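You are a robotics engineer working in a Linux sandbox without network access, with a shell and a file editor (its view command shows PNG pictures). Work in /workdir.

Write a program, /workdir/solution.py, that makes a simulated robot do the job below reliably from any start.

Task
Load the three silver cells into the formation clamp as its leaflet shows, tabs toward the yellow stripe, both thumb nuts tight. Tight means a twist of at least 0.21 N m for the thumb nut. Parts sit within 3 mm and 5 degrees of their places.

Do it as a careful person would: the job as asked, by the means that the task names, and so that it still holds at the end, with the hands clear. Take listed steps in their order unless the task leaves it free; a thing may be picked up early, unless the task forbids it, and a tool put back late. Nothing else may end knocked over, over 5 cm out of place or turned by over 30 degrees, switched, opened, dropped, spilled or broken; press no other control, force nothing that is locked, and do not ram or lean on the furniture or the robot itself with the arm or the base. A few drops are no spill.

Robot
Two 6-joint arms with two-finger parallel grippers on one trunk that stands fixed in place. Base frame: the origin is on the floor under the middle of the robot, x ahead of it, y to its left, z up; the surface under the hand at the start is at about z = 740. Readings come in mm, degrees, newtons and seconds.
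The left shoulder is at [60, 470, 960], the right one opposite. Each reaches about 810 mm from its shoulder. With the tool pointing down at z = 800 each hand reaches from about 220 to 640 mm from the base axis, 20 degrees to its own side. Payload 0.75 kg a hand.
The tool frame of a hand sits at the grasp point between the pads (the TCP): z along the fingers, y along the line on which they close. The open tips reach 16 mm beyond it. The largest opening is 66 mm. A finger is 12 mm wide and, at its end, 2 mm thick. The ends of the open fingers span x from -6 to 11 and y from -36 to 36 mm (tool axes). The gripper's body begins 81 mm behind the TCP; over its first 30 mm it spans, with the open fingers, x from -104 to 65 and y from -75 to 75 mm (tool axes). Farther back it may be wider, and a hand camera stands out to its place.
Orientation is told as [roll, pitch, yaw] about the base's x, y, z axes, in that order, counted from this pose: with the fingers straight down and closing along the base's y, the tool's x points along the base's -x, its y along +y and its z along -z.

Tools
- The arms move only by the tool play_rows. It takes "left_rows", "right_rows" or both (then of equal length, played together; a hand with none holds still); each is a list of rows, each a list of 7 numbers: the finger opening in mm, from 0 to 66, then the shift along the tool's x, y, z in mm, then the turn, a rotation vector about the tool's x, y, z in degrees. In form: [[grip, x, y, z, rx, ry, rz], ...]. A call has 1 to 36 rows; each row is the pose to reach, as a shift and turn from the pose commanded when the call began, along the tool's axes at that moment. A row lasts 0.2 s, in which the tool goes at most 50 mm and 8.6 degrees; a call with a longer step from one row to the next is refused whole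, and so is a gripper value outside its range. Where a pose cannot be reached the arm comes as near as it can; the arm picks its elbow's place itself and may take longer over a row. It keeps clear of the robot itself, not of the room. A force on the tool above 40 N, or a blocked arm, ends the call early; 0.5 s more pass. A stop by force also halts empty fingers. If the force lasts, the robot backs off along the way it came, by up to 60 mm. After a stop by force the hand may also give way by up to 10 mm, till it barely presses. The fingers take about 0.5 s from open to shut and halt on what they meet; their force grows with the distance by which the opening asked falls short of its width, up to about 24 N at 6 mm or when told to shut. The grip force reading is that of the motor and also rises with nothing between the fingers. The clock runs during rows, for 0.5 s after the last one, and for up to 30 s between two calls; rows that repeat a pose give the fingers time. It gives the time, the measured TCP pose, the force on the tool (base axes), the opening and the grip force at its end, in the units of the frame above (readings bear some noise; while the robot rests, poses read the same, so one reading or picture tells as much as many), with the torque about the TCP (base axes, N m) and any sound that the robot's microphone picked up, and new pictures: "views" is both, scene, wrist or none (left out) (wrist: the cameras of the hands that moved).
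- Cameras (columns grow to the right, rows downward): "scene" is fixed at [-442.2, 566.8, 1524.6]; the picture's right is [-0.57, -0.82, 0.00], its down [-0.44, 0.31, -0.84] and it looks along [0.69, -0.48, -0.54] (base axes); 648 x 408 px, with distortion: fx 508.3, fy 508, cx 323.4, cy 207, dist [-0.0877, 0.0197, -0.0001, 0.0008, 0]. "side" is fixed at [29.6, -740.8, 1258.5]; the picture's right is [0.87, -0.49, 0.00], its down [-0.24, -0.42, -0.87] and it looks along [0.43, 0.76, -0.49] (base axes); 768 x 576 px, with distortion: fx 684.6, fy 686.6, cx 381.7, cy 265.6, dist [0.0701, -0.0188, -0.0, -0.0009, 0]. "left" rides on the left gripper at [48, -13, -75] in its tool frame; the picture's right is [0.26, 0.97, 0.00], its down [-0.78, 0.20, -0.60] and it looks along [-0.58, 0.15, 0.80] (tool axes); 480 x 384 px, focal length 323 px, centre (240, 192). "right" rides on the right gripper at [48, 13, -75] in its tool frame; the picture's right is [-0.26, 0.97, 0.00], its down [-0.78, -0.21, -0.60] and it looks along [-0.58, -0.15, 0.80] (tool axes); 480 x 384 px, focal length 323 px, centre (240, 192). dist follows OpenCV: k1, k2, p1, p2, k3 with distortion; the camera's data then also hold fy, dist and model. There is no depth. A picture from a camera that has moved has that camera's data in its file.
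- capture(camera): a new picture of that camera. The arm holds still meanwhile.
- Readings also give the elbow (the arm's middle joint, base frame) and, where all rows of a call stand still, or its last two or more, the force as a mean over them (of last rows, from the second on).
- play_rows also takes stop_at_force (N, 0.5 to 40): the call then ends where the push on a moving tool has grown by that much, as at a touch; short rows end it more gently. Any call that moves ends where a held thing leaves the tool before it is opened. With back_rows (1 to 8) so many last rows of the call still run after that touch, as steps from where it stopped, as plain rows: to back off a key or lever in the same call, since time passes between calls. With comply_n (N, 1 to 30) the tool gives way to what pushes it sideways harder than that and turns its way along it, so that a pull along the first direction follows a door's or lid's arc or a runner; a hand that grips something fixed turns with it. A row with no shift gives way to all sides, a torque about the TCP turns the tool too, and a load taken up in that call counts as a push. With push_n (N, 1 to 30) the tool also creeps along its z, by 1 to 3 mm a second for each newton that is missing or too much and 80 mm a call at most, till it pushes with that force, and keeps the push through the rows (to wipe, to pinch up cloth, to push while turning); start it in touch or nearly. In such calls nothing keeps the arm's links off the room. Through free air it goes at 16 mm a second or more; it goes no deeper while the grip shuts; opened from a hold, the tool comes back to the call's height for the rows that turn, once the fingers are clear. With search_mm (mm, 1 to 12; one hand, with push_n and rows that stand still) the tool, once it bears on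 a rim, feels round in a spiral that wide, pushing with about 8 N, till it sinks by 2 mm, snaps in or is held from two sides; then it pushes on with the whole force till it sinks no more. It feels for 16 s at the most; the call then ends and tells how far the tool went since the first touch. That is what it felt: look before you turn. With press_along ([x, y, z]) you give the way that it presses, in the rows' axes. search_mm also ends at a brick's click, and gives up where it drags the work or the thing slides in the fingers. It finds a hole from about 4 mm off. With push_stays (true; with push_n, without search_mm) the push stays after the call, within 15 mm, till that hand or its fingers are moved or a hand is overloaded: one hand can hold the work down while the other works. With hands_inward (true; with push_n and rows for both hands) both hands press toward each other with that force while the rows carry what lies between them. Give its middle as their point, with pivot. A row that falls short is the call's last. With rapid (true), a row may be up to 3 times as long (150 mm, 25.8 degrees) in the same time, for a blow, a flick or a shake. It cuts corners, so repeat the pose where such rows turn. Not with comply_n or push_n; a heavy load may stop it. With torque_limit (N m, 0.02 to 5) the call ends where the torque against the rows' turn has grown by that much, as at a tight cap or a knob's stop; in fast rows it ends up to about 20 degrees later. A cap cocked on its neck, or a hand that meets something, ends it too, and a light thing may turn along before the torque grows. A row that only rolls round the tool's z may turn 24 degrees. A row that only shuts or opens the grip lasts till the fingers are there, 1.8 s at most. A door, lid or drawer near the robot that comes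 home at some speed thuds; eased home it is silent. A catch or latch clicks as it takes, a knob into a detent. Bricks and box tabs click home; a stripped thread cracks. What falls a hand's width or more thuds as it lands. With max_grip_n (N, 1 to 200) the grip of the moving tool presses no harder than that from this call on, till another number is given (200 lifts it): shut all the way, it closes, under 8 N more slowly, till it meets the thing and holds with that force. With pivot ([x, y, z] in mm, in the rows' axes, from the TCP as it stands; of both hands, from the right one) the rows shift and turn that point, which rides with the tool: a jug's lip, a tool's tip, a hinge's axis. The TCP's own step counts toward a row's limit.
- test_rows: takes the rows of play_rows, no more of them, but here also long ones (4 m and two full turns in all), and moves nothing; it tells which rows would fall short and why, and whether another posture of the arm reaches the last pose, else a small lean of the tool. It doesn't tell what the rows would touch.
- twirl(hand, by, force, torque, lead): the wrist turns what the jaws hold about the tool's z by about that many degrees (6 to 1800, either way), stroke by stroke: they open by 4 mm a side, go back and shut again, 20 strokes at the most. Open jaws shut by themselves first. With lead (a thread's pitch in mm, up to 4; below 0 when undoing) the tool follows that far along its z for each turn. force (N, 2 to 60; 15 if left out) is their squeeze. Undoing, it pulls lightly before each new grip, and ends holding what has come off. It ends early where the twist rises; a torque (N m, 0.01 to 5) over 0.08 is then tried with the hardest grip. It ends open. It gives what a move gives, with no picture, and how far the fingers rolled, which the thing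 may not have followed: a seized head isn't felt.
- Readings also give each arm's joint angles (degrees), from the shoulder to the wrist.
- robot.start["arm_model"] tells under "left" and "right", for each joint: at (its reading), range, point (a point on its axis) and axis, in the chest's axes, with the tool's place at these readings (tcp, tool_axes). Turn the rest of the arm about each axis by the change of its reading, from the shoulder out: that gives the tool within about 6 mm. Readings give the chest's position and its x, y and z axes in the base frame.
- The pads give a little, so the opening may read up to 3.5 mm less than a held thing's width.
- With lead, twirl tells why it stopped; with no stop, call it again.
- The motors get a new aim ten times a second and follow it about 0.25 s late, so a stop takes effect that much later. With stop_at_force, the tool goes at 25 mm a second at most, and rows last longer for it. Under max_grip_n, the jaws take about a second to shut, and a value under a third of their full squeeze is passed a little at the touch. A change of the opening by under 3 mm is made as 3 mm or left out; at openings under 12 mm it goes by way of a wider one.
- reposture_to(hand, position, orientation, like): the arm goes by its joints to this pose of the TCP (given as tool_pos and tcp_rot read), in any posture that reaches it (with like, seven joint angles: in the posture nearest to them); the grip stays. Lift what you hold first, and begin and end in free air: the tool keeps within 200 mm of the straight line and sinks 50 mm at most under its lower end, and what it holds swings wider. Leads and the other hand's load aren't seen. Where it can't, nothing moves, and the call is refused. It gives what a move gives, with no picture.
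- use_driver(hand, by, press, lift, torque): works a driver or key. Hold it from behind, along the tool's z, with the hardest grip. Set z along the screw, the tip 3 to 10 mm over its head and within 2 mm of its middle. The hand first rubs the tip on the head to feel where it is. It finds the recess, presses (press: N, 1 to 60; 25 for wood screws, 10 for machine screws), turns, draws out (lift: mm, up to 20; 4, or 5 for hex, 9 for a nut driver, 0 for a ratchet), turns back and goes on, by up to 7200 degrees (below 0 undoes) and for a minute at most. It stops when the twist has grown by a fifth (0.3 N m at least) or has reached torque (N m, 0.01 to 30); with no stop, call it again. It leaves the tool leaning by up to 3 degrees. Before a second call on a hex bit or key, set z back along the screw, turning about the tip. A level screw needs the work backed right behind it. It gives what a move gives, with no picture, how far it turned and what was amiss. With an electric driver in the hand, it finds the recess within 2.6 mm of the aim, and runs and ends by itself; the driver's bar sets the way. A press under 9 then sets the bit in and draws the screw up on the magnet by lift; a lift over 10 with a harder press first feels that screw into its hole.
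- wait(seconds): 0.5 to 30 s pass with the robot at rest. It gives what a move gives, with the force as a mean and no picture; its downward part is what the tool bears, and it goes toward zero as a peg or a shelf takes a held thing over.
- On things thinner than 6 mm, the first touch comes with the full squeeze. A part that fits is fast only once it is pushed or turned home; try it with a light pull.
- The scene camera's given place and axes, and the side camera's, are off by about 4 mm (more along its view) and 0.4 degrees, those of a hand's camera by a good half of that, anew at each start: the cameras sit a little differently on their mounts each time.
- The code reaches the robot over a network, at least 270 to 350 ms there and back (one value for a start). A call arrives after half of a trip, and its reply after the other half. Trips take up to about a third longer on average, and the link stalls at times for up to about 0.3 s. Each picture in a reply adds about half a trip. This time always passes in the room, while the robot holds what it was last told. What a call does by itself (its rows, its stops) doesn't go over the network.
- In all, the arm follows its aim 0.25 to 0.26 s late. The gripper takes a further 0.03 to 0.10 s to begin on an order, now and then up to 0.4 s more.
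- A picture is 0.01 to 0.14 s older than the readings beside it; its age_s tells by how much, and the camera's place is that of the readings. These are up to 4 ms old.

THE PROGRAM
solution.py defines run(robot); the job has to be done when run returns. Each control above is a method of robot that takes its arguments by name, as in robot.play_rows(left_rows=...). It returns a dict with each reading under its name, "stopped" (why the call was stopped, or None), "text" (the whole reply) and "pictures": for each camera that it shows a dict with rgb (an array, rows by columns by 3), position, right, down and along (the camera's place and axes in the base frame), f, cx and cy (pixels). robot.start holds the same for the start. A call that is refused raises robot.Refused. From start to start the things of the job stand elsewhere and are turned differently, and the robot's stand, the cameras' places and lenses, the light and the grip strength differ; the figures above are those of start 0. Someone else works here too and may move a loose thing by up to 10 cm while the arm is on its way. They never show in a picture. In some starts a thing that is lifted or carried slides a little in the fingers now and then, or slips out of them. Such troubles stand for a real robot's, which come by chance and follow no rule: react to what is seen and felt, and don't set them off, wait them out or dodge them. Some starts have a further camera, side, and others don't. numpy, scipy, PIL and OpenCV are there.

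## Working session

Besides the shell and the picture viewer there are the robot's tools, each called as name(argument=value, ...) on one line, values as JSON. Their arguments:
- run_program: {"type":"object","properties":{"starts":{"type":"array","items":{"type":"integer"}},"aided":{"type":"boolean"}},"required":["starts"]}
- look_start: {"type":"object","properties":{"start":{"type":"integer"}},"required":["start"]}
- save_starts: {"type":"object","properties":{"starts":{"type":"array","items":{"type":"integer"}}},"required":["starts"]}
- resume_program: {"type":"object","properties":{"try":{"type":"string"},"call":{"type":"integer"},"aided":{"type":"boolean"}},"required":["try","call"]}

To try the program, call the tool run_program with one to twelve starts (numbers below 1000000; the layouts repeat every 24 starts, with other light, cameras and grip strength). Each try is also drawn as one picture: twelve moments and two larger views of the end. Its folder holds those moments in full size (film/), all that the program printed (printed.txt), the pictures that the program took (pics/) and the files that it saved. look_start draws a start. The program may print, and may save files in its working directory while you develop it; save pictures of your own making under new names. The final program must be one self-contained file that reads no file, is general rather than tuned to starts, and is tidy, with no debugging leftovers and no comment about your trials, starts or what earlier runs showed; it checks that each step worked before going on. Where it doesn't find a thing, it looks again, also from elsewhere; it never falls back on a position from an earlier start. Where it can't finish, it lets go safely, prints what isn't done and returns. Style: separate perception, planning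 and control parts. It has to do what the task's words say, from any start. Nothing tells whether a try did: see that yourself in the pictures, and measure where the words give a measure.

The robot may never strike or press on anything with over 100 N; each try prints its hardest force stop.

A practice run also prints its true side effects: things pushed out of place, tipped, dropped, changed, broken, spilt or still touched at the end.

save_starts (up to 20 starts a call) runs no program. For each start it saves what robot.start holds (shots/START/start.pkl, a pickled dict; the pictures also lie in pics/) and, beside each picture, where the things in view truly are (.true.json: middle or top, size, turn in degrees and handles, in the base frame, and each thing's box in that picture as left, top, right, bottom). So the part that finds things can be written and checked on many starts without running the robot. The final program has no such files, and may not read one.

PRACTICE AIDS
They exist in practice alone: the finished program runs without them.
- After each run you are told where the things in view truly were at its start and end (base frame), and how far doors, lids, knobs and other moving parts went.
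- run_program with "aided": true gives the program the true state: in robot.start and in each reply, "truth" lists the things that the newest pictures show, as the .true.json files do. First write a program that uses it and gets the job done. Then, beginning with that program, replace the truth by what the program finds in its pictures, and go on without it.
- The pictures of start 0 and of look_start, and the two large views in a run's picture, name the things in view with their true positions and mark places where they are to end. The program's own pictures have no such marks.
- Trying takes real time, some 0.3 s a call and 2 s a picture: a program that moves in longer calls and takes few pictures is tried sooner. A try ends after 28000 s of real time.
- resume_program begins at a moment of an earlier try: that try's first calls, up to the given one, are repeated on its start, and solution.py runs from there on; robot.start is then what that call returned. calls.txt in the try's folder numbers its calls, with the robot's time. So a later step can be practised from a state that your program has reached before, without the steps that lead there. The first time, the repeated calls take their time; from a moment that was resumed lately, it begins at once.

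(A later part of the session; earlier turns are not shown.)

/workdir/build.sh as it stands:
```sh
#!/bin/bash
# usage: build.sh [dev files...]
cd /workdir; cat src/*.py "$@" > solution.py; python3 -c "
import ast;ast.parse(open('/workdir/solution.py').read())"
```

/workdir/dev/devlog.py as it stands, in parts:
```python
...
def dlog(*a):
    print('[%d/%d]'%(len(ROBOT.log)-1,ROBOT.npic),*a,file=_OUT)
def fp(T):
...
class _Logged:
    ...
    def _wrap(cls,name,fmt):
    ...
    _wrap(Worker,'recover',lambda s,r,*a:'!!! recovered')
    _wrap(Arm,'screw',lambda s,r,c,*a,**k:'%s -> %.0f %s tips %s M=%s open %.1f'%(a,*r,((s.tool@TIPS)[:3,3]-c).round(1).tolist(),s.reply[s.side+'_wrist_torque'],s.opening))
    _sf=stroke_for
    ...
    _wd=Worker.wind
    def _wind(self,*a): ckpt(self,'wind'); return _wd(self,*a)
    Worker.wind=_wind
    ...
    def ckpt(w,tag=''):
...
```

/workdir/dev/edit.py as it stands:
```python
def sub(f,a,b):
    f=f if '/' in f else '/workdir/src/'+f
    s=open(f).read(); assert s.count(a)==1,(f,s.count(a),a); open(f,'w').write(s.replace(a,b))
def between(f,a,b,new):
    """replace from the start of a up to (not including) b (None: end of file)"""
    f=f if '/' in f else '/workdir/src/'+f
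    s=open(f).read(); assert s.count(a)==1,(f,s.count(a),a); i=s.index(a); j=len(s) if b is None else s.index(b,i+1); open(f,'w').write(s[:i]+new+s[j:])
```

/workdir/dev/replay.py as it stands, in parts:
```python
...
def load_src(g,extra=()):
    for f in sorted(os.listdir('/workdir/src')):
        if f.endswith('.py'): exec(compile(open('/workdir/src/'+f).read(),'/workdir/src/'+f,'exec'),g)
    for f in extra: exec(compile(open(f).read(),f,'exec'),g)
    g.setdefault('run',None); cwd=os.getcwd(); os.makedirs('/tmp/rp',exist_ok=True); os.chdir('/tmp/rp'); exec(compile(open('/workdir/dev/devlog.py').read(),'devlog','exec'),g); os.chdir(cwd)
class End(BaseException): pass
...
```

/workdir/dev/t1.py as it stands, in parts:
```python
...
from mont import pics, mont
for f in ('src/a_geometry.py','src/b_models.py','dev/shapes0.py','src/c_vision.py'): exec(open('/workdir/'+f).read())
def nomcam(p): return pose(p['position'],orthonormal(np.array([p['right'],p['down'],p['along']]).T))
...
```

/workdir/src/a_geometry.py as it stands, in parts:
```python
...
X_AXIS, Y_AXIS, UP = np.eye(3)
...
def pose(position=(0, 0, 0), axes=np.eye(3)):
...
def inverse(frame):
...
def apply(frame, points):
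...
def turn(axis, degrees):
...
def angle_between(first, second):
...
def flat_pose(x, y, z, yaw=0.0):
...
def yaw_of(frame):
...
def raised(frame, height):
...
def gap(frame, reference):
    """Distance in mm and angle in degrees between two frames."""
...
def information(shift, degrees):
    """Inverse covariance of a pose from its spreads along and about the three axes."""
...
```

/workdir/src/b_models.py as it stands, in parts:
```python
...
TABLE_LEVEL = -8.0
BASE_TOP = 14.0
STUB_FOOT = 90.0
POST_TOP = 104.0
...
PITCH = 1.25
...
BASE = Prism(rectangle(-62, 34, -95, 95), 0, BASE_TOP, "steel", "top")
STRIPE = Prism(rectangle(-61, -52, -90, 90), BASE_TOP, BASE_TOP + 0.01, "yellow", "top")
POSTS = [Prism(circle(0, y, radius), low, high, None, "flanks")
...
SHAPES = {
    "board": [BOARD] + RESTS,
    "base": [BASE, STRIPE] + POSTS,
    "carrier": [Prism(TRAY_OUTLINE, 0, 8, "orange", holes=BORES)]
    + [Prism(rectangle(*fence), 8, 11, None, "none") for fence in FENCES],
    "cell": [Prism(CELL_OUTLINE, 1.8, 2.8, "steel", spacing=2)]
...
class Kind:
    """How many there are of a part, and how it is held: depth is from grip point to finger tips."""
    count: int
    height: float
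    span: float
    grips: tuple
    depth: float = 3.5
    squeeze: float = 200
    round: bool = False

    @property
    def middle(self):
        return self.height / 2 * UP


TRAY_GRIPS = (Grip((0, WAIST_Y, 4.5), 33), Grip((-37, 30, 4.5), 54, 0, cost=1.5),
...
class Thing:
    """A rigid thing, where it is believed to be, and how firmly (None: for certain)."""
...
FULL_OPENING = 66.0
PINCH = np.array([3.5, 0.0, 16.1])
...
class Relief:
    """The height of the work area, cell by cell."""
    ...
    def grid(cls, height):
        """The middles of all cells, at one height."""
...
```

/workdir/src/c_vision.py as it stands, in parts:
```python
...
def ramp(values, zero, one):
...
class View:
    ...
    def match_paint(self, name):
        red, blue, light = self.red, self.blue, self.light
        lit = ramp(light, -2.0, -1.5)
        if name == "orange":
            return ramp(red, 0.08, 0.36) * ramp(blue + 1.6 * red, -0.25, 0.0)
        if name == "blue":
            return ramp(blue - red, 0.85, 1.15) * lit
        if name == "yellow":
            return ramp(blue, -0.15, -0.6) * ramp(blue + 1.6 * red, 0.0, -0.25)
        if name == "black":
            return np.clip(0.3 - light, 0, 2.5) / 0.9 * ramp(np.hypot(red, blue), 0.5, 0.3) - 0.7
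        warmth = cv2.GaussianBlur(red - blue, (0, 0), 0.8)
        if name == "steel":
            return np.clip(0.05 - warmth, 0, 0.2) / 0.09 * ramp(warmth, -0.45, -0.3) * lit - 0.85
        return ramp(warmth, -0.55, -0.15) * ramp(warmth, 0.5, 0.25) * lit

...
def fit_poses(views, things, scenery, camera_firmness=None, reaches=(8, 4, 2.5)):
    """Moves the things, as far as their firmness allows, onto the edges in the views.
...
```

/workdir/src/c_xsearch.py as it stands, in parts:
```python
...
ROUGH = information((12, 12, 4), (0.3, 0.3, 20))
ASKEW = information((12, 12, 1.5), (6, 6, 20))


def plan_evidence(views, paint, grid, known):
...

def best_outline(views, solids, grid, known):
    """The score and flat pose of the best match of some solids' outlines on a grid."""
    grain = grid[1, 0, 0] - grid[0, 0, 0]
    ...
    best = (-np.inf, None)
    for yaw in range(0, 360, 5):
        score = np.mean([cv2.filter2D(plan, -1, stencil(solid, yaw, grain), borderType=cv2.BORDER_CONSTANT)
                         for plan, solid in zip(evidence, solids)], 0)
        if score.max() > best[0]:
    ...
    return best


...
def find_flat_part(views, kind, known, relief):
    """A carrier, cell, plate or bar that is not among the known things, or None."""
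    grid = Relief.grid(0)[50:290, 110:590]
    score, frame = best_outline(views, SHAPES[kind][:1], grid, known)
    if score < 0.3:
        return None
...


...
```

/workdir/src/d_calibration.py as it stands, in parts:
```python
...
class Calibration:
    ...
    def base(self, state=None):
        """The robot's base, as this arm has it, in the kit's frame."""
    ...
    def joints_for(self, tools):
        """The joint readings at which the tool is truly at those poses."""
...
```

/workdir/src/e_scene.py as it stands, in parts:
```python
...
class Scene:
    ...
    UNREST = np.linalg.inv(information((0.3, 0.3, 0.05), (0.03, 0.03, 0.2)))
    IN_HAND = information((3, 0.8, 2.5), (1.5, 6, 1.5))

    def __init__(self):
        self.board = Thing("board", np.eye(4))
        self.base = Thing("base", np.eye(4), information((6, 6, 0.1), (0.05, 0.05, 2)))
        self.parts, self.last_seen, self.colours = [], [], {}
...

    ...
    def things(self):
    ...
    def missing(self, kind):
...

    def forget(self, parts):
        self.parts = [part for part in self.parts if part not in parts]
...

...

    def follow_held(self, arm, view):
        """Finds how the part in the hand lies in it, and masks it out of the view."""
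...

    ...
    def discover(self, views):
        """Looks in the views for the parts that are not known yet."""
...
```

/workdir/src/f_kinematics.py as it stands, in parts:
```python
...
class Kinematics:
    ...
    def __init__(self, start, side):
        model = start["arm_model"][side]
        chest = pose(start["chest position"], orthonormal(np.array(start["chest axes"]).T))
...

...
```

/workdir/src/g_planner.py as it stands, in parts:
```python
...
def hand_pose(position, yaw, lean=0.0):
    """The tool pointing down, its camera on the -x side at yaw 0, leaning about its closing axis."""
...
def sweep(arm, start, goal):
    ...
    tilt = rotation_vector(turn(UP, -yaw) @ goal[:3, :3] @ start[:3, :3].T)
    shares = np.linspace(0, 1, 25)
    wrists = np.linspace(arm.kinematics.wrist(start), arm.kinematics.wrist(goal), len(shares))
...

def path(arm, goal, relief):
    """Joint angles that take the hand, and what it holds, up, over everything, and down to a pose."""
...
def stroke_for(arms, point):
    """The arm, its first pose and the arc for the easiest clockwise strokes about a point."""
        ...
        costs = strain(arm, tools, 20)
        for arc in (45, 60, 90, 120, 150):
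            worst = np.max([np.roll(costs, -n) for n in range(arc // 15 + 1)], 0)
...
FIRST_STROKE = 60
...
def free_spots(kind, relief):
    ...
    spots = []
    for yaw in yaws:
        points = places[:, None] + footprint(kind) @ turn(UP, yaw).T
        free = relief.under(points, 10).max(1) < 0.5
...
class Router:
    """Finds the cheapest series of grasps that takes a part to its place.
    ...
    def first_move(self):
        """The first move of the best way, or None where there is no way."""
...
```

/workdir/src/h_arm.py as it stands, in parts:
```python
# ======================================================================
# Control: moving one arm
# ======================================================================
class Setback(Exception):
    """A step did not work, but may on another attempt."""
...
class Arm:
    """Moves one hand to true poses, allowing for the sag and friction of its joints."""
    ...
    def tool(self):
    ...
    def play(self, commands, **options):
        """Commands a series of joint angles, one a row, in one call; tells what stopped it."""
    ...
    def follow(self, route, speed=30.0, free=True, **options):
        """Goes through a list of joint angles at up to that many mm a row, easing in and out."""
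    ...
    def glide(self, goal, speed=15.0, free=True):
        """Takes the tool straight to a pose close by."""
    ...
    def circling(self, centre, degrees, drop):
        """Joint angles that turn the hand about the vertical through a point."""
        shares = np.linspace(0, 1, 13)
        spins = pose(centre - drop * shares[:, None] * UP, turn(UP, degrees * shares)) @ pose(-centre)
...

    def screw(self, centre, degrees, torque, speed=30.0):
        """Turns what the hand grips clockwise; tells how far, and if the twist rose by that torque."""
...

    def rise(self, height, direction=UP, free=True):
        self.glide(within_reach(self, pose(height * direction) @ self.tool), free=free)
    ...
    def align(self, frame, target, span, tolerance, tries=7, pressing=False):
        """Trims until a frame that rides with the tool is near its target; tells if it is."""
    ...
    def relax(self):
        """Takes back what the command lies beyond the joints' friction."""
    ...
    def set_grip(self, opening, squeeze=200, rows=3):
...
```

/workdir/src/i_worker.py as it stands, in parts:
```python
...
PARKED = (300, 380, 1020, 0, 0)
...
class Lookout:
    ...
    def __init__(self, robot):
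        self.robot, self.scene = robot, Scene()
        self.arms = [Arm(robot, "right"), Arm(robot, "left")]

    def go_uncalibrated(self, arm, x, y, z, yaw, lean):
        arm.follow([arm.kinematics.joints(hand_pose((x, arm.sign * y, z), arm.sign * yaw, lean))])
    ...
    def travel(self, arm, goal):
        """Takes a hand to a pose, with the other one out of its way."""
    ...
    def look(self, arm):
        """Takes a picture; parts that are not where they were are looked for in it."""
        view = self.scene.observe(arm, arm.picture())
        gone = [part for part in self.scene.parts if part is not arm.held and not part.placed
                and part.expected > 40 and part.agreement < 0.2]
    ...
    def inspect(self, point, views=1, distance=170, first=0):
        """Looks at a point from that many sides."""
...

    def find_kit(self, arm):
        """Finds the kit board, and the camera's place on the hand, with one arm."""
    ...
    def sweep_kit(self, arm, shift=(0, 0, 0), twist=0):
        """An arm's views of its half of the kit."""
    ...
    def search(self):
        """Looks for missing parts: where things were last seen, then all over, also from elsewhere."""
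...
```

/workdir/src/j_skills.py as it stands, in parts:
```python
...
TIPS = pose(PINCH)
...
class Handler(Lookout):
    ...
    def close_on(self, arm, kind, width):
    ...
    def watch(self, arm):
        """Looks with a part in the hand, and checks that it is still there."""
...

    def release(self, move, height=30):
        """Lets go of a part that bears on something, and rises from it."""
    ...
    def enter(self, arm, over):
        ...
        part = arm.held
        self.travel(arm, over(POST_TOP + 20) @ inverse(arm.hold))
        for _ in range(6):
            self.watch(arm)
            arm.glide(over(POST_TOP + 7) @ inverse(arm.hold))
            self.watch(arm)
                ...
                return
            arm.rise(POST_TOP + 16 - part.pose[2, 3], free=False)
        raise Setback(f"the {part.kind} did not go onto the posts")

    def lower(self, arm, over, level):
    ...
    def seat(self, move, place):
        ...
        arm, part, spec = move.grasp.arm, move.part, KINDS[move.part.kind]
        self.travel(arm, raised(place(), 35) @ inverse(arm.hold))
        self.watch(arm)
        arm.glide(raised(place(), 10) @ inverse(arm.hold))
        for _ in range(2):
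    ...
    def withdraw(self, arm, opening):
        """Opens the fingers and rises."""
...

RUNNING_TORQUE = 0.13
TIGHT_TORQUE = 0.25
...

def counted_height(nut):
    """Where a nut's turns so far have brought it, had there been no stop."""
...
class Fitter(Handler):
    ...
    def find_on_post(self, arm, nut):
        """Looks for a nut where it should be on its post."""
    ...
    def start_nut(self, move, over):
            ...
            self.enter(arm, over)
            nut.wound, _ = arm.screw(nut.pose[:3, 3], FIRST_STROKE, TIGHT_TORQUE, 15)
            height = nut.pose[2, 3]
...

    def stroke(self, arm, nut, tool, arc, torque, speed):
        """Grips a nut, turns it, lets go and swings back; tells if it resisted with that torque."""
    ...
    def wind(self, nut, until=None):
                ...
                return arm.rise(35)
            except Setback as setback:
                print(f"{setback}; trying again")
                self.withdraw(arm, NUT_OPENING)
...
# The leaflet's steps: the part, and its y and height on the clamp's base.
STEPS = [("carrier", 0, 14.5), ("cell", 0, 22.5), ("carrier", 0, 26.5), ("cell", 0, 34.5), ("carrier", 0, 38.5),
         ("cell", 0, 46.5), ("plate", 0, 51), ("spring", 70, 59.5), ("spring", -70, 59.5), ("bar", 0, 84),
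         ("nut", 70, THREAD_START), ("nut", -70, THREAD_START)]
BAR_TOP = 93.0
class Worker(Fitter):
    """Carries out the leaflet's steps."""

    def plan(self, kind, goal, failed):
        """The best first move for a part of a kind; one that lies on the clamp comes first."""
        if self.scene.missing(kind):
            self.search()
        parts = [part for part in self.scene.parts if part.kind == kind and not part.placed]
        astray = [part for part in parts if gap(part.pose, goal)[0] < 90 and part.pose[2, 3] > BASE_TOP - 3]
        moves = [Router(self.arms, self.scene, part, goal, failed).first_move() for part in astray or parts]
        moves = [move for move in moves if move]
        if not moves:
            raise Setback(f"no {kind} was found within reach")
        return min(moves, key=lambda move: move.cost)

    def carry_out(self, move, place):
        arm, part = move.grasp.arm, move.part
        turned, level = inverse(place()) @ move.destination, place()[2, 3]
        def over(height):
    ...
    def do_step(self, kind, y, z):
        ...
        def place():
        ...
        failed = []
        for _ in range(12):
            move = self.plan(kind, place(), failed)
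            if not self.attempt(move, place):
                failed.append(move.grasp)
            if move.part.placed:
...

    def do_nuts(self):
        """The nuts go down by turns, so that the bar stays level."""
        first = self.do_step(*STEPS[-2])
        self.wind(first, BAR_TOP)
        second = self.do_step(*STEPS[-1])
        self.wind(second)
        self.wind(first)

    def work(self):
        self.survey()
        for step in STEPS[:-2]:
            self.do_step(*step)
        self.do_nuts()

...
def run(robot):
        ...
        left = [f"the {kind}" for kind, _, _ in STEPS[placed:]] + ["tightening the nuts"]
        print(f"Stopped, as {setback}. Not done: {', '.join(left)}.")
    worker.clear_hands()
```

```bash
cd /workdir && mkdir -p bak/s4 && cp src/*.py bak/s4/ && python3 - <<'E'
import sys,pickle; sys.path.insert(0,'dev')
from edit import *
s=pickle.load(open('/workdir/shots/0/start.pkl','rb')); print(s['arm_model']['right']['range'])
sub('b_models.py','BASE_TOP = 14.0','BASE_TOP = 15.0')
sub('b_models.py','BASE_TOP + 0.01, "yellow", "top")','BASE_TOP + 0.01, "stripe", "top")')
sub('c_vision.py','''        if name == "black":''','''        if name == "stripe":
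            return ramp(blue, -0.08, -0.33) * ramp(blue + 1.6 * red, 0.05, -0.15)
        if name == "black":''')
sub('j_skills.py','''STEPS = [("carrier", 0, 14.5), ("cell", 0, 22.5), ("carrier", 0, 26.5), ("cell", 0, 34.5), ("carrier", 0, 38.5),
         ("cell", 0, 46.5), ("plate", 0, 51), ("spring", 70, 59.5), ("spring", -70, 59.5), ("bar", 0, 84),''',
'''STEPS = [("carrier", 0, 15), ("cell", 0, 23), ("carrier", 0, 27), ("cell", 0, 35), ("carrier", 0, 39),
         ("cell", 0, 47), ("plate", 0, 51.5), ("spring", 70, 59.5), ("spring", -70, 59.5), ("bar", 0, 84.5),''')

# base re-find
sub('c_xsearch.py','def best_outline(views, solids, grid, known):','def best_outline(views, solids, grid, known, yaws=range(0, 360, 5)):')
sub('c_xsearch.py','    for yaw in range(0, 360, 5):\n        score','    for yaw in yaws:\n        score')
sub('c_xsearch.py','''    grid = Relief.grid(0)[50:290, 110:590]
    score, frame = best_outline(views, SHAPES[kind][:1], grid, known)''','''    score, frame = best_outline(views, SHAPES[kind][:1], SEARCH_GRID, known)''')
sub('c_xsearch.py','''ASKEW = information((12, 12, 1.5), (6, 6, 20))
''','''ASKEW = information((12, 12, 1.5), (6, 6, 20))
SEARCH_GRID = Relief.grid(0)[50:290, 110:590]
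''')
sub('e_scene.py','''    def forget(self, parts):''','''    @property
    def base_lost(self):
        return self.base.expected > 60 and self.base.agreement < 0.13

    def forget(self, parts):''')
sub('e_scene.py','''    def follow_held(self, arm, view):''','''    def find_base(self, views):
        """Finds the clamp's base anew by its stripe, and moves what is on it along."""
        loose = [part for part in self.parts if not part.placed]
        yaws = yaw_of(self.base.pose) + np.arange(-45, 46, 3)
        guesses = [self.base.pose, best_outline(views, [STRIPE], SEARCH_GRID, loose, yaws)[1]]
        mounted = [thing for thing in self.things[1:] if thing not in loose]
        fits = []
        for guess in guesses:
            moved = [Thing(thing.kind, guess @ inverse(self.base.pose) @ thing.pose) for thing in mounted]
            moved[0].firmness = self.ON_BOARD
            covariances = fit_poses(views, moved[:1], loose + moved, reaches=(12, 6, 3))
            fits.append((moved[0].agreement, moved[0].pose, covariances[1]))
        _, frame, covariance = max(fits, key=lambda fit: fit[0])
        shift = frame @ inverse(self.base.pose)
        for thing in mounted:
            thing.pose = shift @ thing.pose
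        self.base.firmness = np.linalg.inv(covariance + 9 * self.UNREST)

    def follow_held(self, arm, view):''')
sub('e_scene.py','''    IN_HAND = information((3, 0.8, 2.5), (1.5, 6, 1.5))
''','''    IN_HAND = information((3, 0.8, 2.5), (1.5, 6, 1.5))
    ON_BOARD = information((6, 6, 0.1), (0.05, 0.05, 2))
''')
sub('e_scene.py','Thing("base", np.eye(4), information((6, 6, 0.1), (0.05, 0.05, 2)))','Thing("base", np.eye(4), self.ON_BOARD)')
sub('i_worker.py','''    def find_kit(self, arm):''','''    def find_clamp(self):
        """Looks at the clamp from afar, in case that it has shifted."""
        self.scene.find_base(list(self.inspect(self.base_middle, views=3, distance=280)))

    def find_kit(self, arm):''')
E
grep -n "yellow" src/*.py | head -30
```

```text
[[-175.0, 175.0], [-104.0, 70.0], [0.0, 0.0], [2.0, 178.0], [-175.0, 175.0], [-105.0, 126.0], [-175.0, 175.0]]
src/b_models.py:153:    "spring": [Prism(circle(0, 0, 8.6), 1, 24, "yellow", "round", spacing=1.2)],
src/b_models.py:155:    "nut": [Prism(circle(0, 0, 15), 5, 14, "yellow", "round", spacing=1.2),
src/b_models.py:156:            Prism(circle(0, 0, 8), 0, 5, "yellow", "round", spacing=1.5)],
src/c_vision.py:50:        if name == "yellow":
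src/c_vision.py:151:        if keep.any() and solid.paint in ("orange", "yellow"):
src/c_xsearch.py:85:def yellow_spots(views, known):
src/c_xsearch.py:86:    """Where yellow patches of the size of a spring or nut lie, the most often seen first."""
src/c_xsearch.py:89:        mask = (view.paint("yellow") > 0.5) & ~view.covered & ~widened(view.silhouette(known), 2)
src/e_scene.py:130:        spots = yellow_spots(views, self.things)[:8] if kinds else []
src/i_worker.py:82:        """Finds missing parts in the views, with a closer look at yellow spots that stay unexplained."""
src/i_worker.py:84:        for spot in yellow_spots(views, self.scene.things)[:3]:
```

```bash
cd /workdir && python3 - <<'E'
import sys; sys.path.insert(0,'dev')
from edit import *
between('e_scene.py','''    @property
    def base_lost''','    def forget','''    @property
    def mounted(self):
        return [self.base] + [part for part in self.parts if part.placed]

    @property
    def clamp_lost(self):
        """Whether the last picture should have shown the clamp, and did not."""
        expected, matched = np.sum([(thing.expected, thing.matched) for thing in self.mounted], 0)
        return expected > 60 and matched < 0.15 * expected

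''')
between('e_scene.py','    def find_base(self, views):','    def follow_held','''    def find_clamp(self, views):
        """Finds the clamp's base anew by its stripe, and moves what is on it along."""
        loose = [part for part in self.parts if not part.placed]
        yaws = yaw_of(self.base.pose) + np.arange(-45, 46, 3)
        fits = []
        for guess in (self.base.pose, best_outline(views, [STRIPE], SEARCH_GRID, loose, yaws)[1]):
            base, *load = (Thing(thing.kind, guess @ inverse(self.base.pose) @ thing.pose) for thing in self.mounted)
            base.firmness = self.ON_BOARD
            covariance = fit_poses(views, [base], [base] + load + loose, reaches=(12, 6, 3))[1]
            fits.append((base.agreement, base.pose @ inverse(self.base.pose), covariance))
        _, shift, covariance = max(fits, key=lambda fit: fit[0])
        for thing in self.mounted:
            thing.pose = shift @ thing.pose
        self.base.firmness = np.linalg.inv(covariance + 9 * self.UNREST)

''')
sub('i_worker.py','''        self.scene.find_base(list(self.inspect(self.base_middle, views=3, distance=280)))''',
'''        self.scene.find_clamp(list(self.inspect(apply(self.scene.base.pose, (-40, 0, 20)), views=3, distance=280)))''')

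# arm: twist and faster swings
between('h_arm.py','    def screw(self, centre','    def rise(','''    def screw(self, centre, degrees, speed, **options):
        """Turns what the hand grips clockwise; tells how far, and if a torque limit ended the turn."""
        before = self.tool
        try:
            self.follow(self.circling(centre, -degrees, PITCH * degrees / 360), speed, False, **options)
            resisted = False
        except Halt as halt:
            if "torque" not in str(halt):
                raise
            resisted = True
        return -yaw_of(turn(UP, degrees / 2) @ self.tool[:3, :3] @ before[:3, :3].T) + degrees / 2, resisted

''')
sub('h_arm.py','''    @property
    def joints(self):''','''    @property
    def twist(self):
        """The torque with which the last joint turns the hand clockwise, its own friction included."""
        return -float(np.dot(self.reply[self.side + "_wrist_torque"], self.reading[:3, 2]))

    @property
    def joints(self):''')
E
python3 - <<'E'
import pickle,numpy as np
from scipy.spatial.transform import Rotation as R
L=pickle.load(open('/workdir/runs/029_start12/calls.pkl','rb'))
for i in list(range(27,48))+list(range(128,150)):
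    n,kw,r=L[i]
    z=R.from_euler('xyz',r['right_tcp_rot'],degrees=True).as_matrix()@np.array([0,0,-1.])
    print(i,n,len(kw.get('right_rows',[])),{k:v for k,v in kw.items() if 'rows' not in k},'t=%.1f'%r['time_s'],'tw %.2f'%-np.dot(r['right_wrist_torque'],z),r['right_gripper_width'],r['right_joint angles'][-1])
E
```

```text
Traceback (most recent call last):
  File "<stdin>", line 6, in <module>
KeyError: 'right_tcp_rot'
```

```bash
cd /workdir && python3 - <<'E'
import pickle,numpy as np
from scipy.spatial.transform import Rotation as R
L=pickle.load(open('/workdir/runs/029_start12/calls.pkl','rb'))
for i in list(range(27,48))+list(range(128,150)):
    n,kw,r=L[i]
    if 'right_tcp_rot' not in r: print(i,n); continue
    z=R.from_euler('xyz',r['right_tcp_rot'],degrees=True).as_matrix()@np.array([0,0,-1.])
    print(i,n,len(kw.get('right_rows',[])),{k:v for k,v in kw.items() if 'rows' not in k},'t=%.1f'%r['time_s'],'tw %.2f'%-np.dot(r['right_wrist_torque'],z),r['right_gripper_width'],r['right_joint angles'][-1])
E
```

```text
27 capture
28 play_rows 4 {} t=1281.8 tw 0.18 44.5 -154.0
29 play_rows 4 {} t=1283.5 tw 0.10 44.5 -153.6
30 play_rows 4 {} t=1285.4 tw -0.00 29.0 -153.4
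31 play_rows 29 {'torque_limit': 0.13} t=1296.5 tw 0.16 29.0 -3.5
32 play_rows 3 {} t=1298.2 tw 0.10 46.0 -3.5
33 play_rows 29 {} t=1304.8 tw -0.12 46.0 -153.1
34 capture
35 play_rows 4 {} t=1307.7 tw -0.08 29.0 -153.2
36 play_rows 29 {'torque_limit': 0.13} t=1320.8 tw 0.17 29.0 -3.0
37 play_rows 3 {} t=1322.3 tw 0.08 46.0 -3.0
38 play_rows 30 {} t=1329.2 tw -0.10 46.0 -153.2
39 capture
40 play_rows 4 {} t=1331.8 tw -0.06 46.0 -153.9
41 play_rows 4 {} t=1333.7 tw -0.03 29.0 -153.9
42 play_rows 29 {'torque_limit': 0.13} t=1343.5 tw 0.14 29.0 -2.9
43 play_rows 3 {} t=1345.2 tw 0.08 46.0 -2.9
44 play_rows 30 {} t=1352.1 tw -0.15 46.0 -153.6
45 capture
46 play_rows 4 {} t=1355.0 tw -0.14 29.0 -154.0
47 play_rows 29 {'torque_limit': 0.13} t=1366.5 tw 0.21 29.0 -2.7
128 capture
129 play_rows 4 {} t=1682.9 tw -0.08 28.5 -153.8
130 play_rows 29 {'torque_limit': 0.13} t=1685.8 tw -0.12 28.5 -132.3
131 play_rows 3 {} t=1687.5 tw -0.08 46.5 -132.9
132 play_rows 8 {} t=1690.0 tw -0.12 46.5 -155.1
133 capture
134 play_rows 4 {} t=1692.8 tw 0.14 46.5 -154.7
135 play_rows 4 {} t=1694.6 tw 0.12 29.0 -154.6
136 play_rows 20 {'torque_limit': 0.25} t=1702.3 tw 0.42 28.5 -130.1
137 play_rows 2 {} t=1703.5 tw 0.29 28.5 -130.0
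138 play_rows 3 {} t=1705.3 tw 0.01 45.5 -129.8
139 play_rows 9 {} t=1708.0 tw -0.16 45.5 -153.9
140 capture
141 play_rows 4 {} t=1710.8 tw -0.00 29.0 -154.5
142 play_rows 29 {'torque_limit': 0.13} t=1713.4 tw -0.13 28.5 -133.1
143 play_rows 3 {} t=1715.3 tw -0.03 46.5 -133.1
144 play_rows 8 {} t=1717.9 tw -0.15 46.5 -154.7
145 capture
146 play_rows 4 {} t=1720.6 tw 0.14 46.5 -154.7
147 play_rows 4 {} t=1722.3 tw 0.15 46.5 -154.2
148 play_rows 4 {} t=1724.2 tw -0.10 29.0 -154.0
149 play_rows 20 {'torque_limit': 0.25} t=1729.7 tw -0.14 28.2 -132.8
```

```bash
cd /workdir && python3 - <<'E'
import sys; sys.path.insert(0,'dev')
from edit import *
sub('h_arm.py','shares = np.linspace(0, 1, 13)','shares = np.linspace(0, 1, 25)')
sub('g_planner.py','for arc in (45, 60, 90, 120, 150):','for arc in range(45, 241, 15):')
sub('i_worker.py','''        self.arms = [Arm(robot, "right"), Arm(robot, "left")]
''','''        self.arms = [Arm(robot, "right"), Arm(robot, "left")]
        self.clamp_doubted = False
''')
sub('i_worker.py','''        gone = [part for part in''','''        self.clamp_doubted |= self.scene.clamp_lost
        gone = [part for part in''')
sub('i_worker.py','''views=3, distance=280)))
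''','''views=3, distance=280)))
        self.clamp_doubted = False
''')
sub('j_skills.py','''    def release(self, move, height=30):''','''    def bring(self, arm, frame):
        """Carries the part in the hand to a pose over the clamp, and checks that the clamp is there."""
        self.travel(arm, frame @ inverse(arm.hold))
        self.watch(arm)
        if self.scene.clamp_lost:
            raise Setback("the clamp is not where it was")

    def release(self, move, height=30):''')
sub('j_skills.py','''        self.travel(arm, over(POST_TOP + 20) @ inverse(arm.hold))
        for _ in range(6):
            self.watch(arm)
            arm.glide(''','''        self.bring(arm, over(POST_TOP + 20))
        for _ in range(6):
            arm.glide(''')
sub('j_skills.py','''            arm.rise(POST_TOP + 16 - part.pose[2, 3], free=False)
''','''            arm.rise(POST_TOP + 16 - part.pose[2, 3], free=False)
            self.watch(arm)
''')
sub('j_skills.py','''        self.travel(arm, raised(place(), 35) @ inverse(arm.hold))
        self.watch(arm)
''','''        self.bring(arm, raised(place(), 35))
''')
between('j_skills.py','RUNNING_TORQUE = 0.13','def counted_height','''TIGHT_TORQUE = 0.21
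TORQUE_MARGIN = 0.02
STIFF_TORQUE = 0.16
SEATING_TORQUE = 0.13
SHORT_ARC = 15
HIGHEST_SEAT = 94.0
LOWEST_SEAT = 86.0
NUT_OPENING = 46.0
NUT_TIPS = 6.0


''')
sub('j_skills.py','arm.screw(nut.pose[:3, 3], FIRST_STROKE, TIGHT_TORQUE, 15)','arm.screw(nut.pose[:3, 3], FIRST_STROKE, 15, torque_limit=0.25)')
between('j_skills.py','    def stroke(self, arm, nut','''# ======================================================================
# Control: the job''','''    def swing_back(self, arm, nut, degrees):
        upright = angle_between(arm.tool[:3, 2], -UP) < 8
        arm.follow(arm.circling(nut.pose[:3, 3], degrees, 0), 90 if upright else 60, False, rapid=True)

    def idle_twist(self, arm, nut):
        """The twist that the hand reads when it turns round a nut without touching it."""
        twists = []
        for _ in range(3):
            arm.screw(nut.pose[:3, 3], 8, 15)
            twists.append(arm.twist)
        self.swing_back(arm, nut, 24)
        return np.mean(twists)

    def stroke(self, arm, nut, tool, arc):
        """Grips a nut, turns it, lets go and swings back; tells the twist read, and if it rose suddenly.

        A short stroke goes through even if the pads slip; a long one ends where the nut seats.
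        """
        self.find_on_post(arm, nut)
        arm.align(TIPS, pose(nut.pose[:3, 3] + NUT_TIPS * UP, tool[:3, :3]), 0, 1.3)
        self.close_on(arm, "nut", 30)
        wary = arc > SHORT_ARC and counted_height(nut) - PITCH * arc / 360 < HIGHEST_SEAT
        options = {"torque_limit": SEATING_TORQUE} if wary else {}
        turned, resisted = arm.screw(nut.pose[:3, 3], arc, 38 if arc > SHORT_ARC else 10, **options)
        twist, nut.wound = arm.twist, nut.wound + turned
        arm.relax()
        arm.set_grip(NUT_OPENING)
        self.swing_back(arm, nut, turned)
        return twist, resisted

    def run_down(self, arm, tool, longest, nut, until):
        """Winds a nut down to a height at most; tells if it bore the tightening twist twice."""
        arm.grip = NUT_OPENING
        self.travel(arm, raised(tool, 25))
        self.look(arm)
        arm.glide(tool)
        idle, twists, short_strokes = self.idle_twist(arm, nut), [], 0
        arc = longest if counted_height(nut) > HIGHEST_SEAT else SHORT_ARC
        while counted_height(nut) > until and short_strokes < 16:
            short_strokes += arc == SHORT_ARC
            twist, resisted = self.stroke(arm, nut, tool, arc)
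            twists.append(twist - idle)
            if np.sum(np.array(twists[-4:]) > TIGHT_TORQUE + TORQUE_MARGIN) >= 2:
                return True
            arc = SHORT_ARC if resisted or twists[-1] > STIFF_TORQUE else min(2 * arc, longest)
        return False

    def wind(self, nut, until=LOWEST_SEAT):
        """Runs a nut down with the arm that can do it best; tells if it is tight."""
        for _ in range(4):
            found = stroke_for(self.arms, nut.pose[:3, 3] + NUT_TIPS * UP)
            if found is None:
                break
            arm = found[0]
            try:
                tight = self.run_down(*found, nut, until)
                arm.rise(35)
                return tight
            except Setback as setback:
                print(f"{setback}; trying again")
                self.withdraw(arm, NUT_OPENING)
                self.find_clamp()
        raise Setback("a nut could not be turned")


''')
between('j_skills.py','    def plan(self, kind, goal, failed):','    def carry_out','''    def plan(self, kind, goal, failed):
        """The best first move for a part of a kind; one that lies on the clamp comes first."""
        for _ in range(3):
            if self.scene.missing(kind):
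                self.search()
            parts = [part for part in self.scene.parts if part.kind == kind and not part.placed]
            astray = [part for part in parts if gap(part.pose, goal)[0] < 90 and part.pose[2, 3] > BASE_TOP - 3]
            moves = [Router(self.arms, self.scene, part, goal, failed).first_move() for part in astray or parts]
            if any(moves):
                return min(filter(None, moves), key=lambda move: move.cost)
            self.scene.forget(parts)
        raise Setback(f"no {kind} was found within reach")

''')
sub('j_skills.py','''        for _ in range(12):
            move = self.plan''','''        for _ in range(12):
            if self.clamp_doubted:
                self.find_clamp()
            move = self.plan''')
between('j_skills.py','    def do_nuts(self):','    def work(self):','''    def do_nuts(self):
        """The nuts go down by turns, so that the bar stays level, till neither turns any farther."""
        first = self.do_step(*STEPS[-2])
        self.wind(first, BAR_TOP)
        second, firm = self.do_step(*STEPS[-1]), 0
        for nut in 4 * [second, first]:
            wound = nut.wound
            firm = firm + 1 if self.wind(nut) and nut.wound - wound < 120 else 0
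            if firm == 2:
                return
        raise Setback("the nuts were not felt to stay tight")

''')
sub('j_skills.py','''    except Setback as setback:
        placed = sum''','''    except Exception as trouble:
        placed = sum''')
sub('j_skills.py','print(f"Stopped, as {setback}. Not done','print(f"Stopped: {trouble}. Not done')
sub('/workdir/dev/devlog.py',"""'%s -> %.0f %s tips %s M=%s open %.1f'%(a,*r,((s.tool@TIPS)[:3,3]-c).round(1).tolist(),s.reply[s.side+'_wrist_torque'],s.opening))""",
"""'%s%s -> %.0f %s tips %s tw=%.2f open %.1f'%(a,list(k.values()),*r,((s.tool@TIPS)[:3,3]-c).round(1).tolist(),s.twist,s.opening))
    _wrap(Worker,'swing_back',lambda s,r,arm,nut,d:'%.0f h=%.1f tips %s'%(d,counted_height(nut),((arm.tool@TIPS)[:3,3]-nut.pose[:3,3]).round(1).tolist()))
    _wrap(Worker,'find_clamp',lambda s,r:'!!! '+fp(s.scene.base.pose))
    _work=Worker.work
    def _wk(self):
        try: _work(self)
        except Exception: dlog(_tb.format_exc()); raise
    Worker.work=_wk""")
sub('/workdir/dev/devlog.py',"def _wind(self,*a): ckpt(self,'wind'); return _wd(self,*a)","def _wind(self,*a): ckpt(self,'wind'); r=_wd(self,*a); dlog('=== wind',r); return r")
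sub('/workdir/dev/devlog.py',"print('[%d/%d]'%(len(ROBOT.log)-1,ROBOT.npic),*a,file=_OUT)","print('[%d/%d t%d]'%(len(ROBOT.log)-1,ROBOT.npic,ROBOT.log[-1][2].get('time_s',0)),*a,file=_OUT)")
E
cat > dev/exp18.py <<'E'
def run(robot):
    w=Worker(robot); arm=w.arms[0]
    for a in w.arms: w.go_uncalibrated(a,*PARKED)
    w.find_kit(arm)
    views=w.sweep_kit(arm)
    nut=Thing('nut',pose((-60,-70,130)))
    for lean in (0,14):
        for y0 in range(0,360,15):
            tool=hand_pose(nut.pose[:3,3]+6*UP,y0,lean)@pose(-PINCH)
            j=arm.calibration.joints_for(tool[None])[0]
            if -160<j[5]<-140: break
        arm.grip=NUT_OPENING
        w.travel(arm,tool); arm.align(TIPS,tool@TIPS,0,1.3)
        dlog('idle',w.idle_twist(arm,nut))
        for arc in (240,120) if lean==0 else (120,):
            t,_=arm.screw(nut.pose[:3,3],arc,38); w.swing_back(arm,nut,t)
            arm.align(TIPS,tool@TIPS,0,1.3)
    arm.grip=FULL_OPENING
    w.scene.discover(views)
    w.scene.base.pose=flat_pose(-30,55,0,12)@w.scene.base.pose
    w.find_clamp()
E
./build.sh dev/exp18.py dev/devlog.py
```

```text
(no output)
```

run_program(starts=[12])

```text
start 12: the program ran to its end; ended at 134 s after 44 calls; force stops 0; side effects: none; picture: runs/030_start12/film.png
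truly, at the start (base frame, mm): cell carrier middle [307.0, 135.0, 754.0], turned -90.0 degrees; bare pouch cell middle [296.0, -255.0, 758.0], turned -90.0 degrees; cell carrier middle [415.0, 135.0, 754.0], turned -90.0 degrees; bare pouch cell middle [404.0, -255.0, 758.0], turned -90.0 degrees; cell carrier middle [571.0, 157.0, 754.0], turned -84.0 degrees; bare pouch cell middle [512.0, -255.0, 758.0], turned -90.0 degrees; pressure plate middle [576.0, -104.0, 752.0], turned -88.0 degrees; die spring middle [231.0, -85.0, 752.0], turned -167.0 degrees; die spring middle [594.0, -313.0, 752.0], turned 149.0 degrees; bridge bar middle [290.0, -80.0, 752.0], turned -90.0 degrees; thumb nut middle [397.0, -386.0, 755.0], turned 31.0 degrees; thumb nut middle [496.0, -375.0, 755.0], turned 163.0 degrees; clamp base middle [421.0, -80.0, 800.0], turned -90.0 degrees; clamp kit board middle [415.0, -80.0, 748.0], turned -90.0 degrees; knurled nut middle [542.0, 400.0, 795.0], turned -90.0 degrees; stop bar middle [593.0, 400.0, 836.0], turned -90.0 degrees
truly, at the end (base frame, mm): cell carrier middle [307.0, 135.0, 754.0], turned -90.0 degrees; bare pouch cell middle [296.0, -255.0, 758.0], turned -90.0 degrees; cell carrier middle [415.0, 135.0, 754.0], turned -90.0 degrees; bare pouch cell middle [404.0, -255.0, 758.0], turned -90.0 degrees; cell carrier middle [571.0, 157.0, 754.0], turned -84.0 degrees; bare pouch cell middle [512.0, -255.0, 758.0], turned -90.0 degrees; pressure plate middle [576.0, -104.0, 752.0], turned -88.0 degrees; die spring middle [231.0, -85.0, 752.0], turned -167.0 degrees; die spring middle [594.0, -313.0, 752.0], turned 149.0 degrees; bridge bar middle [290.0, -80.0, 752.0], turned -90.0 degrees; thumb nut middle [397.0,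 -386.0, 755.0], turned 31.0 degrees; thumb nut middle [496.0, -375.0, 755.0], turned 163.0 degrees; clamp base middle [421.0, -80.0, 800.0], turned -90.0 degrees; clamp kit board middle [415.0, -80.0, 748.0], turned -90.0 degrees; knurled nut middle [542.0, 400.0, 795.0], turned -90.0 degrees; stop bar middle [593.0, 400.0, 836.0], turned -90.0 degrees
cpu 14
```

```bash
cd /workdir && cut -c1-220 runs/030_start12/log.txt
```

```text
[4/1 t0] look r (-116 -36 303) corr -0.3 0.4 0.0 boa 86/139 bas 400/486 | bas(0.2 0.2 0.0 y-0.1 t0.0)
[6/2 t0] look r (-113 -336 179) corr -5.5 -2.6 -0.5 boa 133/182 bas 374/509 | bas(0.4 -0.4 -0.0 y0.1 t0.0)
[8/3 t0] look r (-197 -132 170) corr -1.3 0.2 0.1 boa 116/136 bas 156/199 | bas(0.0 -0.1 -0.0 y-0.1 t0.0)
[10/4 t0] look r (-19 -128 181) corr 0.8 -0.2 0.4 boa 72/80 | 
[12/5 t0] look r (-51 -360 180) corr 0.1 0.1 0.1 boa 51/51 | 
[14/6 t0] look r (-215 -299 206) corr -1.6 0.5 0.2 boa 107/112 | 
[17/6 t48] align True [0.4, 1.0, -2.1] [-0.2, 0.4, 0.3] (1 calls)
[18/6 t50] screw (8, 15)[] -> 8 False tips [0.7, 1.9, 4.6] tw=0.14 open 46.0 (1 calls)
[19/6 t52] screw (8, 15)[] -> 8 False tips [0.8, 2.7, 6.0] tw=0.12 open 46.0 (1 calls)
[20/6 t55] screw (8, 15)[] -> 8 False tips [1.6, 3.6, 6.0] tw=0.11 open 46.0 (1 calls)
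[21/6 t57] swing_back 24 h=99.0 tips [-0.9, 4.2, 6.7] (1 calls)
[21/6 t57] idle 0.12230488186830796
[23/6 t66] screw (240, 38)[] -> 240 False tips [-3.4, -2.2, 6.7] tw=0.11 open 46.0 (2 calls)
[24/6 t70] swing_back 240 h=99.0 tips [-1.1, 5.1, 7.3] (1 calls)
[25/6 t72] align True [0.8, 1.2, 0.6] [0.0, -0.1, 0.6] (1 calls)
[26/6 t77] screw (120, 38)[] -> 120 False tips [-0.4, -1.8, 2.1] tw=0.07 open 46.0 (1 calls)
[27/6 t80] swing_back 120 h=99.0 tips [2.1, 2.0, 1.6] (1 calls)
[28/6 t82] align True [0.5, 0.2, -0.4] [-0.4, -0.4, 0.5] (1 calls)
[29/6 t85] align True [0.1, 0.4, 1.3] [0.0, 0.2, 0.1] (0 calls)
[30/6 t87] screw (8, 15)[] -> 8 False tips [-1.3, -1.0, 3.2] tw=0.03 open 46.0 (1 calls)
[31/6 t89] screw (8, 15)[] -> 8 False tips [-2.5, -1.6, -0.7] tw=0.09 open 46.0 (1 calls)
[32/6 t92] screw (8, 15)[] -> 8 False tips [-4.0, -2.4, -5.1] tw=0.10 open 46.0 (1 calls)
[33/6 t94] swing_back 24 h=99.0 tips [-2.2, -4.0, -4.5] (1 calls)
[33/6 t94] idle 0.07265845859809485
[34/6 t99] screw (120, 38)[] -> 120 False tips [-3.4, 3.2, -9.9] tw=0.08 open 46.0 (1 calls)
[35/6 t102] swing_back 120 h=99.0 tips [-0.6, -4.3, -9.5] (1 calls)
[37/6 t106] align True [0.3, -1.0, 0.3] [-0.3, -0.4, -0.0] (2 calls)
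[37/6 t106] discover 9.3s carrier(-116.2 216.6 -0.0 y0.1 t0.0) 128/149 carrier(-7.5 216.6 -0.0 y0.0 t0.1) 102/125 cell(-120.7 -175.2 6.0 y0.1 t0.7) 498/533 cell(-11.9 -175.3 6.5 y-0.0 t0.6) 558/576 cell(96.6 -175.5 6.7 y
[40/7 t0] look r (-154 66 173) corr 0.2 -0.0 0.2 boa 45/53 bas 11/502 car 96/106 cel 53/53 cel 39/50 pla 162/238 bar 99/107 | 
[42/8 t0] look r (-144 1 179) corr -0.1 0.9 -0.6 boa 61/93 bas 19/475 car 124/150 cel 46/47 cel 33/36 pla 57/88 bar 63/72 | 
[44/9 t0] look r (-89 -39 180) corr -0.3 0.0 0.1 boa 87/107 bas 16/544 car 158/216 car 140/161 pla 51/78 bar 34/50 | 
[44/9 t0] find_clamp !!! (-0.2 -0.2 -0.0 y-0.3 t0.0) (7 calls)
```

```bash
cd /workdir && python3 - <<'E'
import sys; sys.path.insert(0,'dev')
from edit import *
between('j_skills.py','    def swing_back(self','    def stroke(self','''    def swing_back(self, arm, nut, degrees):
        upright = angle_between(arm.tool[:3, 2], -UP) < 8
        arm.follow(arm.circling(nut.pose[:3, 3], degrees, 0), 80 if upright else 55, rapid=True)

''')
sub('j_skills.py','''        self.look(arm)
        arm.glide(tool)
        idle, twists, short_strokes = self.idle_twist(arm, nut), [], 0
''','''        idle, twists, short_strokes = arm.idle_twist(), [], 0
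        self.look(arm)
        arm.glide(tool)
''')
sub('h_arm.py','''    def rise(self, height''','''    def idle_twist(self):
        """The twist that is read when the empty hand turns in free air."""
        rolls = self.kinematics.joints(self.kinematics.tool(self.command) @ pose(axes=turn(UP, np.arange(0, 19, 3))))
        twists = []
        for first in (1, 3, 5):
            self.play(rolls[[first, first + 1, first + 1]])
            twists.append(self.twist)
        self.play(rolls[[4, 2, 0]])
        return np.mean(twists)

    def rise(self, height''')
sub('/workdir/dev/devlog.py',"    _wrap(Worker,'find_clamp'","    _wrap(Arm,'idle_twist',lambda s,r:'%.3f'%r)\n    _wrap(Worker,'find_clamp'")
E
./build.sh && python3 - <<'E'
import pickle,numpy as np,sys
sys.path.insert(0,'/workdir')
import solution as S
st=pickle.load(open('/workdir/shots/0/start.pkl','rb'))
class R:
    start=st; Refused=RuntimeError
    def play_rows(s,**k): print(np.round(list(k.values())[0],2).tolist()); return dict(st,stopped=None,text='')
for side in ('left','right'):
    a=S.Arm(R(),side); print(a.idle_twist())
E
./build.sh dev/devlog.py
```

```text
[[66.0, 0.11, 0.0, -0.0, 0.01, -0.0, 3.0], [66.0, 0.11, 0.01, -0.0, 0.0, -0.0, 6.0], [66.0, 0.11, 0.01, -0.0, 0.0, -0.0, 6.0]]
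[[66.0, -0.0, 0.0, -0.0, -0.0, 0.0, 3.0], [66.0, -0.0, 0.01, -0.0, -0.0, 0.0, 6.0], [66.0, -0.0, 0.01, -0.0, -0.0, 0.0, 6.0]]
[[66.0, -0.0, 0.0, -0.0, -0.0, 0.0, 3.0], [66.0, -0.0, 0.01, 0.0, -0.0, 0.0, 6.0], [66.0, -0.0, 0.01, 0.0, -0.0, 0.0, 6.0]]
[[66.0, 0.0, -0.01, -0.0, 0.0, -0.0, -6.0], [66.0, 0.0, -0.02, 0.0, 0.0, -0.0, -12.0], [66.0, 0.0, -0.03, 0.0, 0.0, -0.0, -18.0]]
-0.010673571553616002
[[66.0, 0.06, 0.01, -0.0, -0.01, 0.0, 3.0], [66.0, 0.06, 0.01, -0.0, -0.01, 0.0, 6.0], [66.0, 0.06, 0.01, -0.0, -0.01, 0.0, 6.0]]
[[66.0, 0.0, 0.0, -0.0, -0.0, -0.0, 3.0], [66.0, 0.0, 0.01, -0.0, -0.0, -0.0, 6.0], [66.0, 0.0, 0.01, -0.0, -0.0, -0.0, 6.0]]
[[66.0, 0.0, 0.0, -0.0, -0.0, -0.0, 3.0], [66.0, 0.0, 0.01, -0.0, -0.0, -0.0, 6.0], [66.0, 0.0, 0.01, -0.0, -0.0, -0.0, 6.0]]
[[66.0, -0.0, -0.01, 0.0, 0.0, 0.0, -6.0], [66.0, -0.01, -0.02, 0.0, 0.0, 0.0, -12.0], [66.0, -0.01, -0.02, 0.0, 0.0, 0.0, -18.0]]
0.009529976451378892
```

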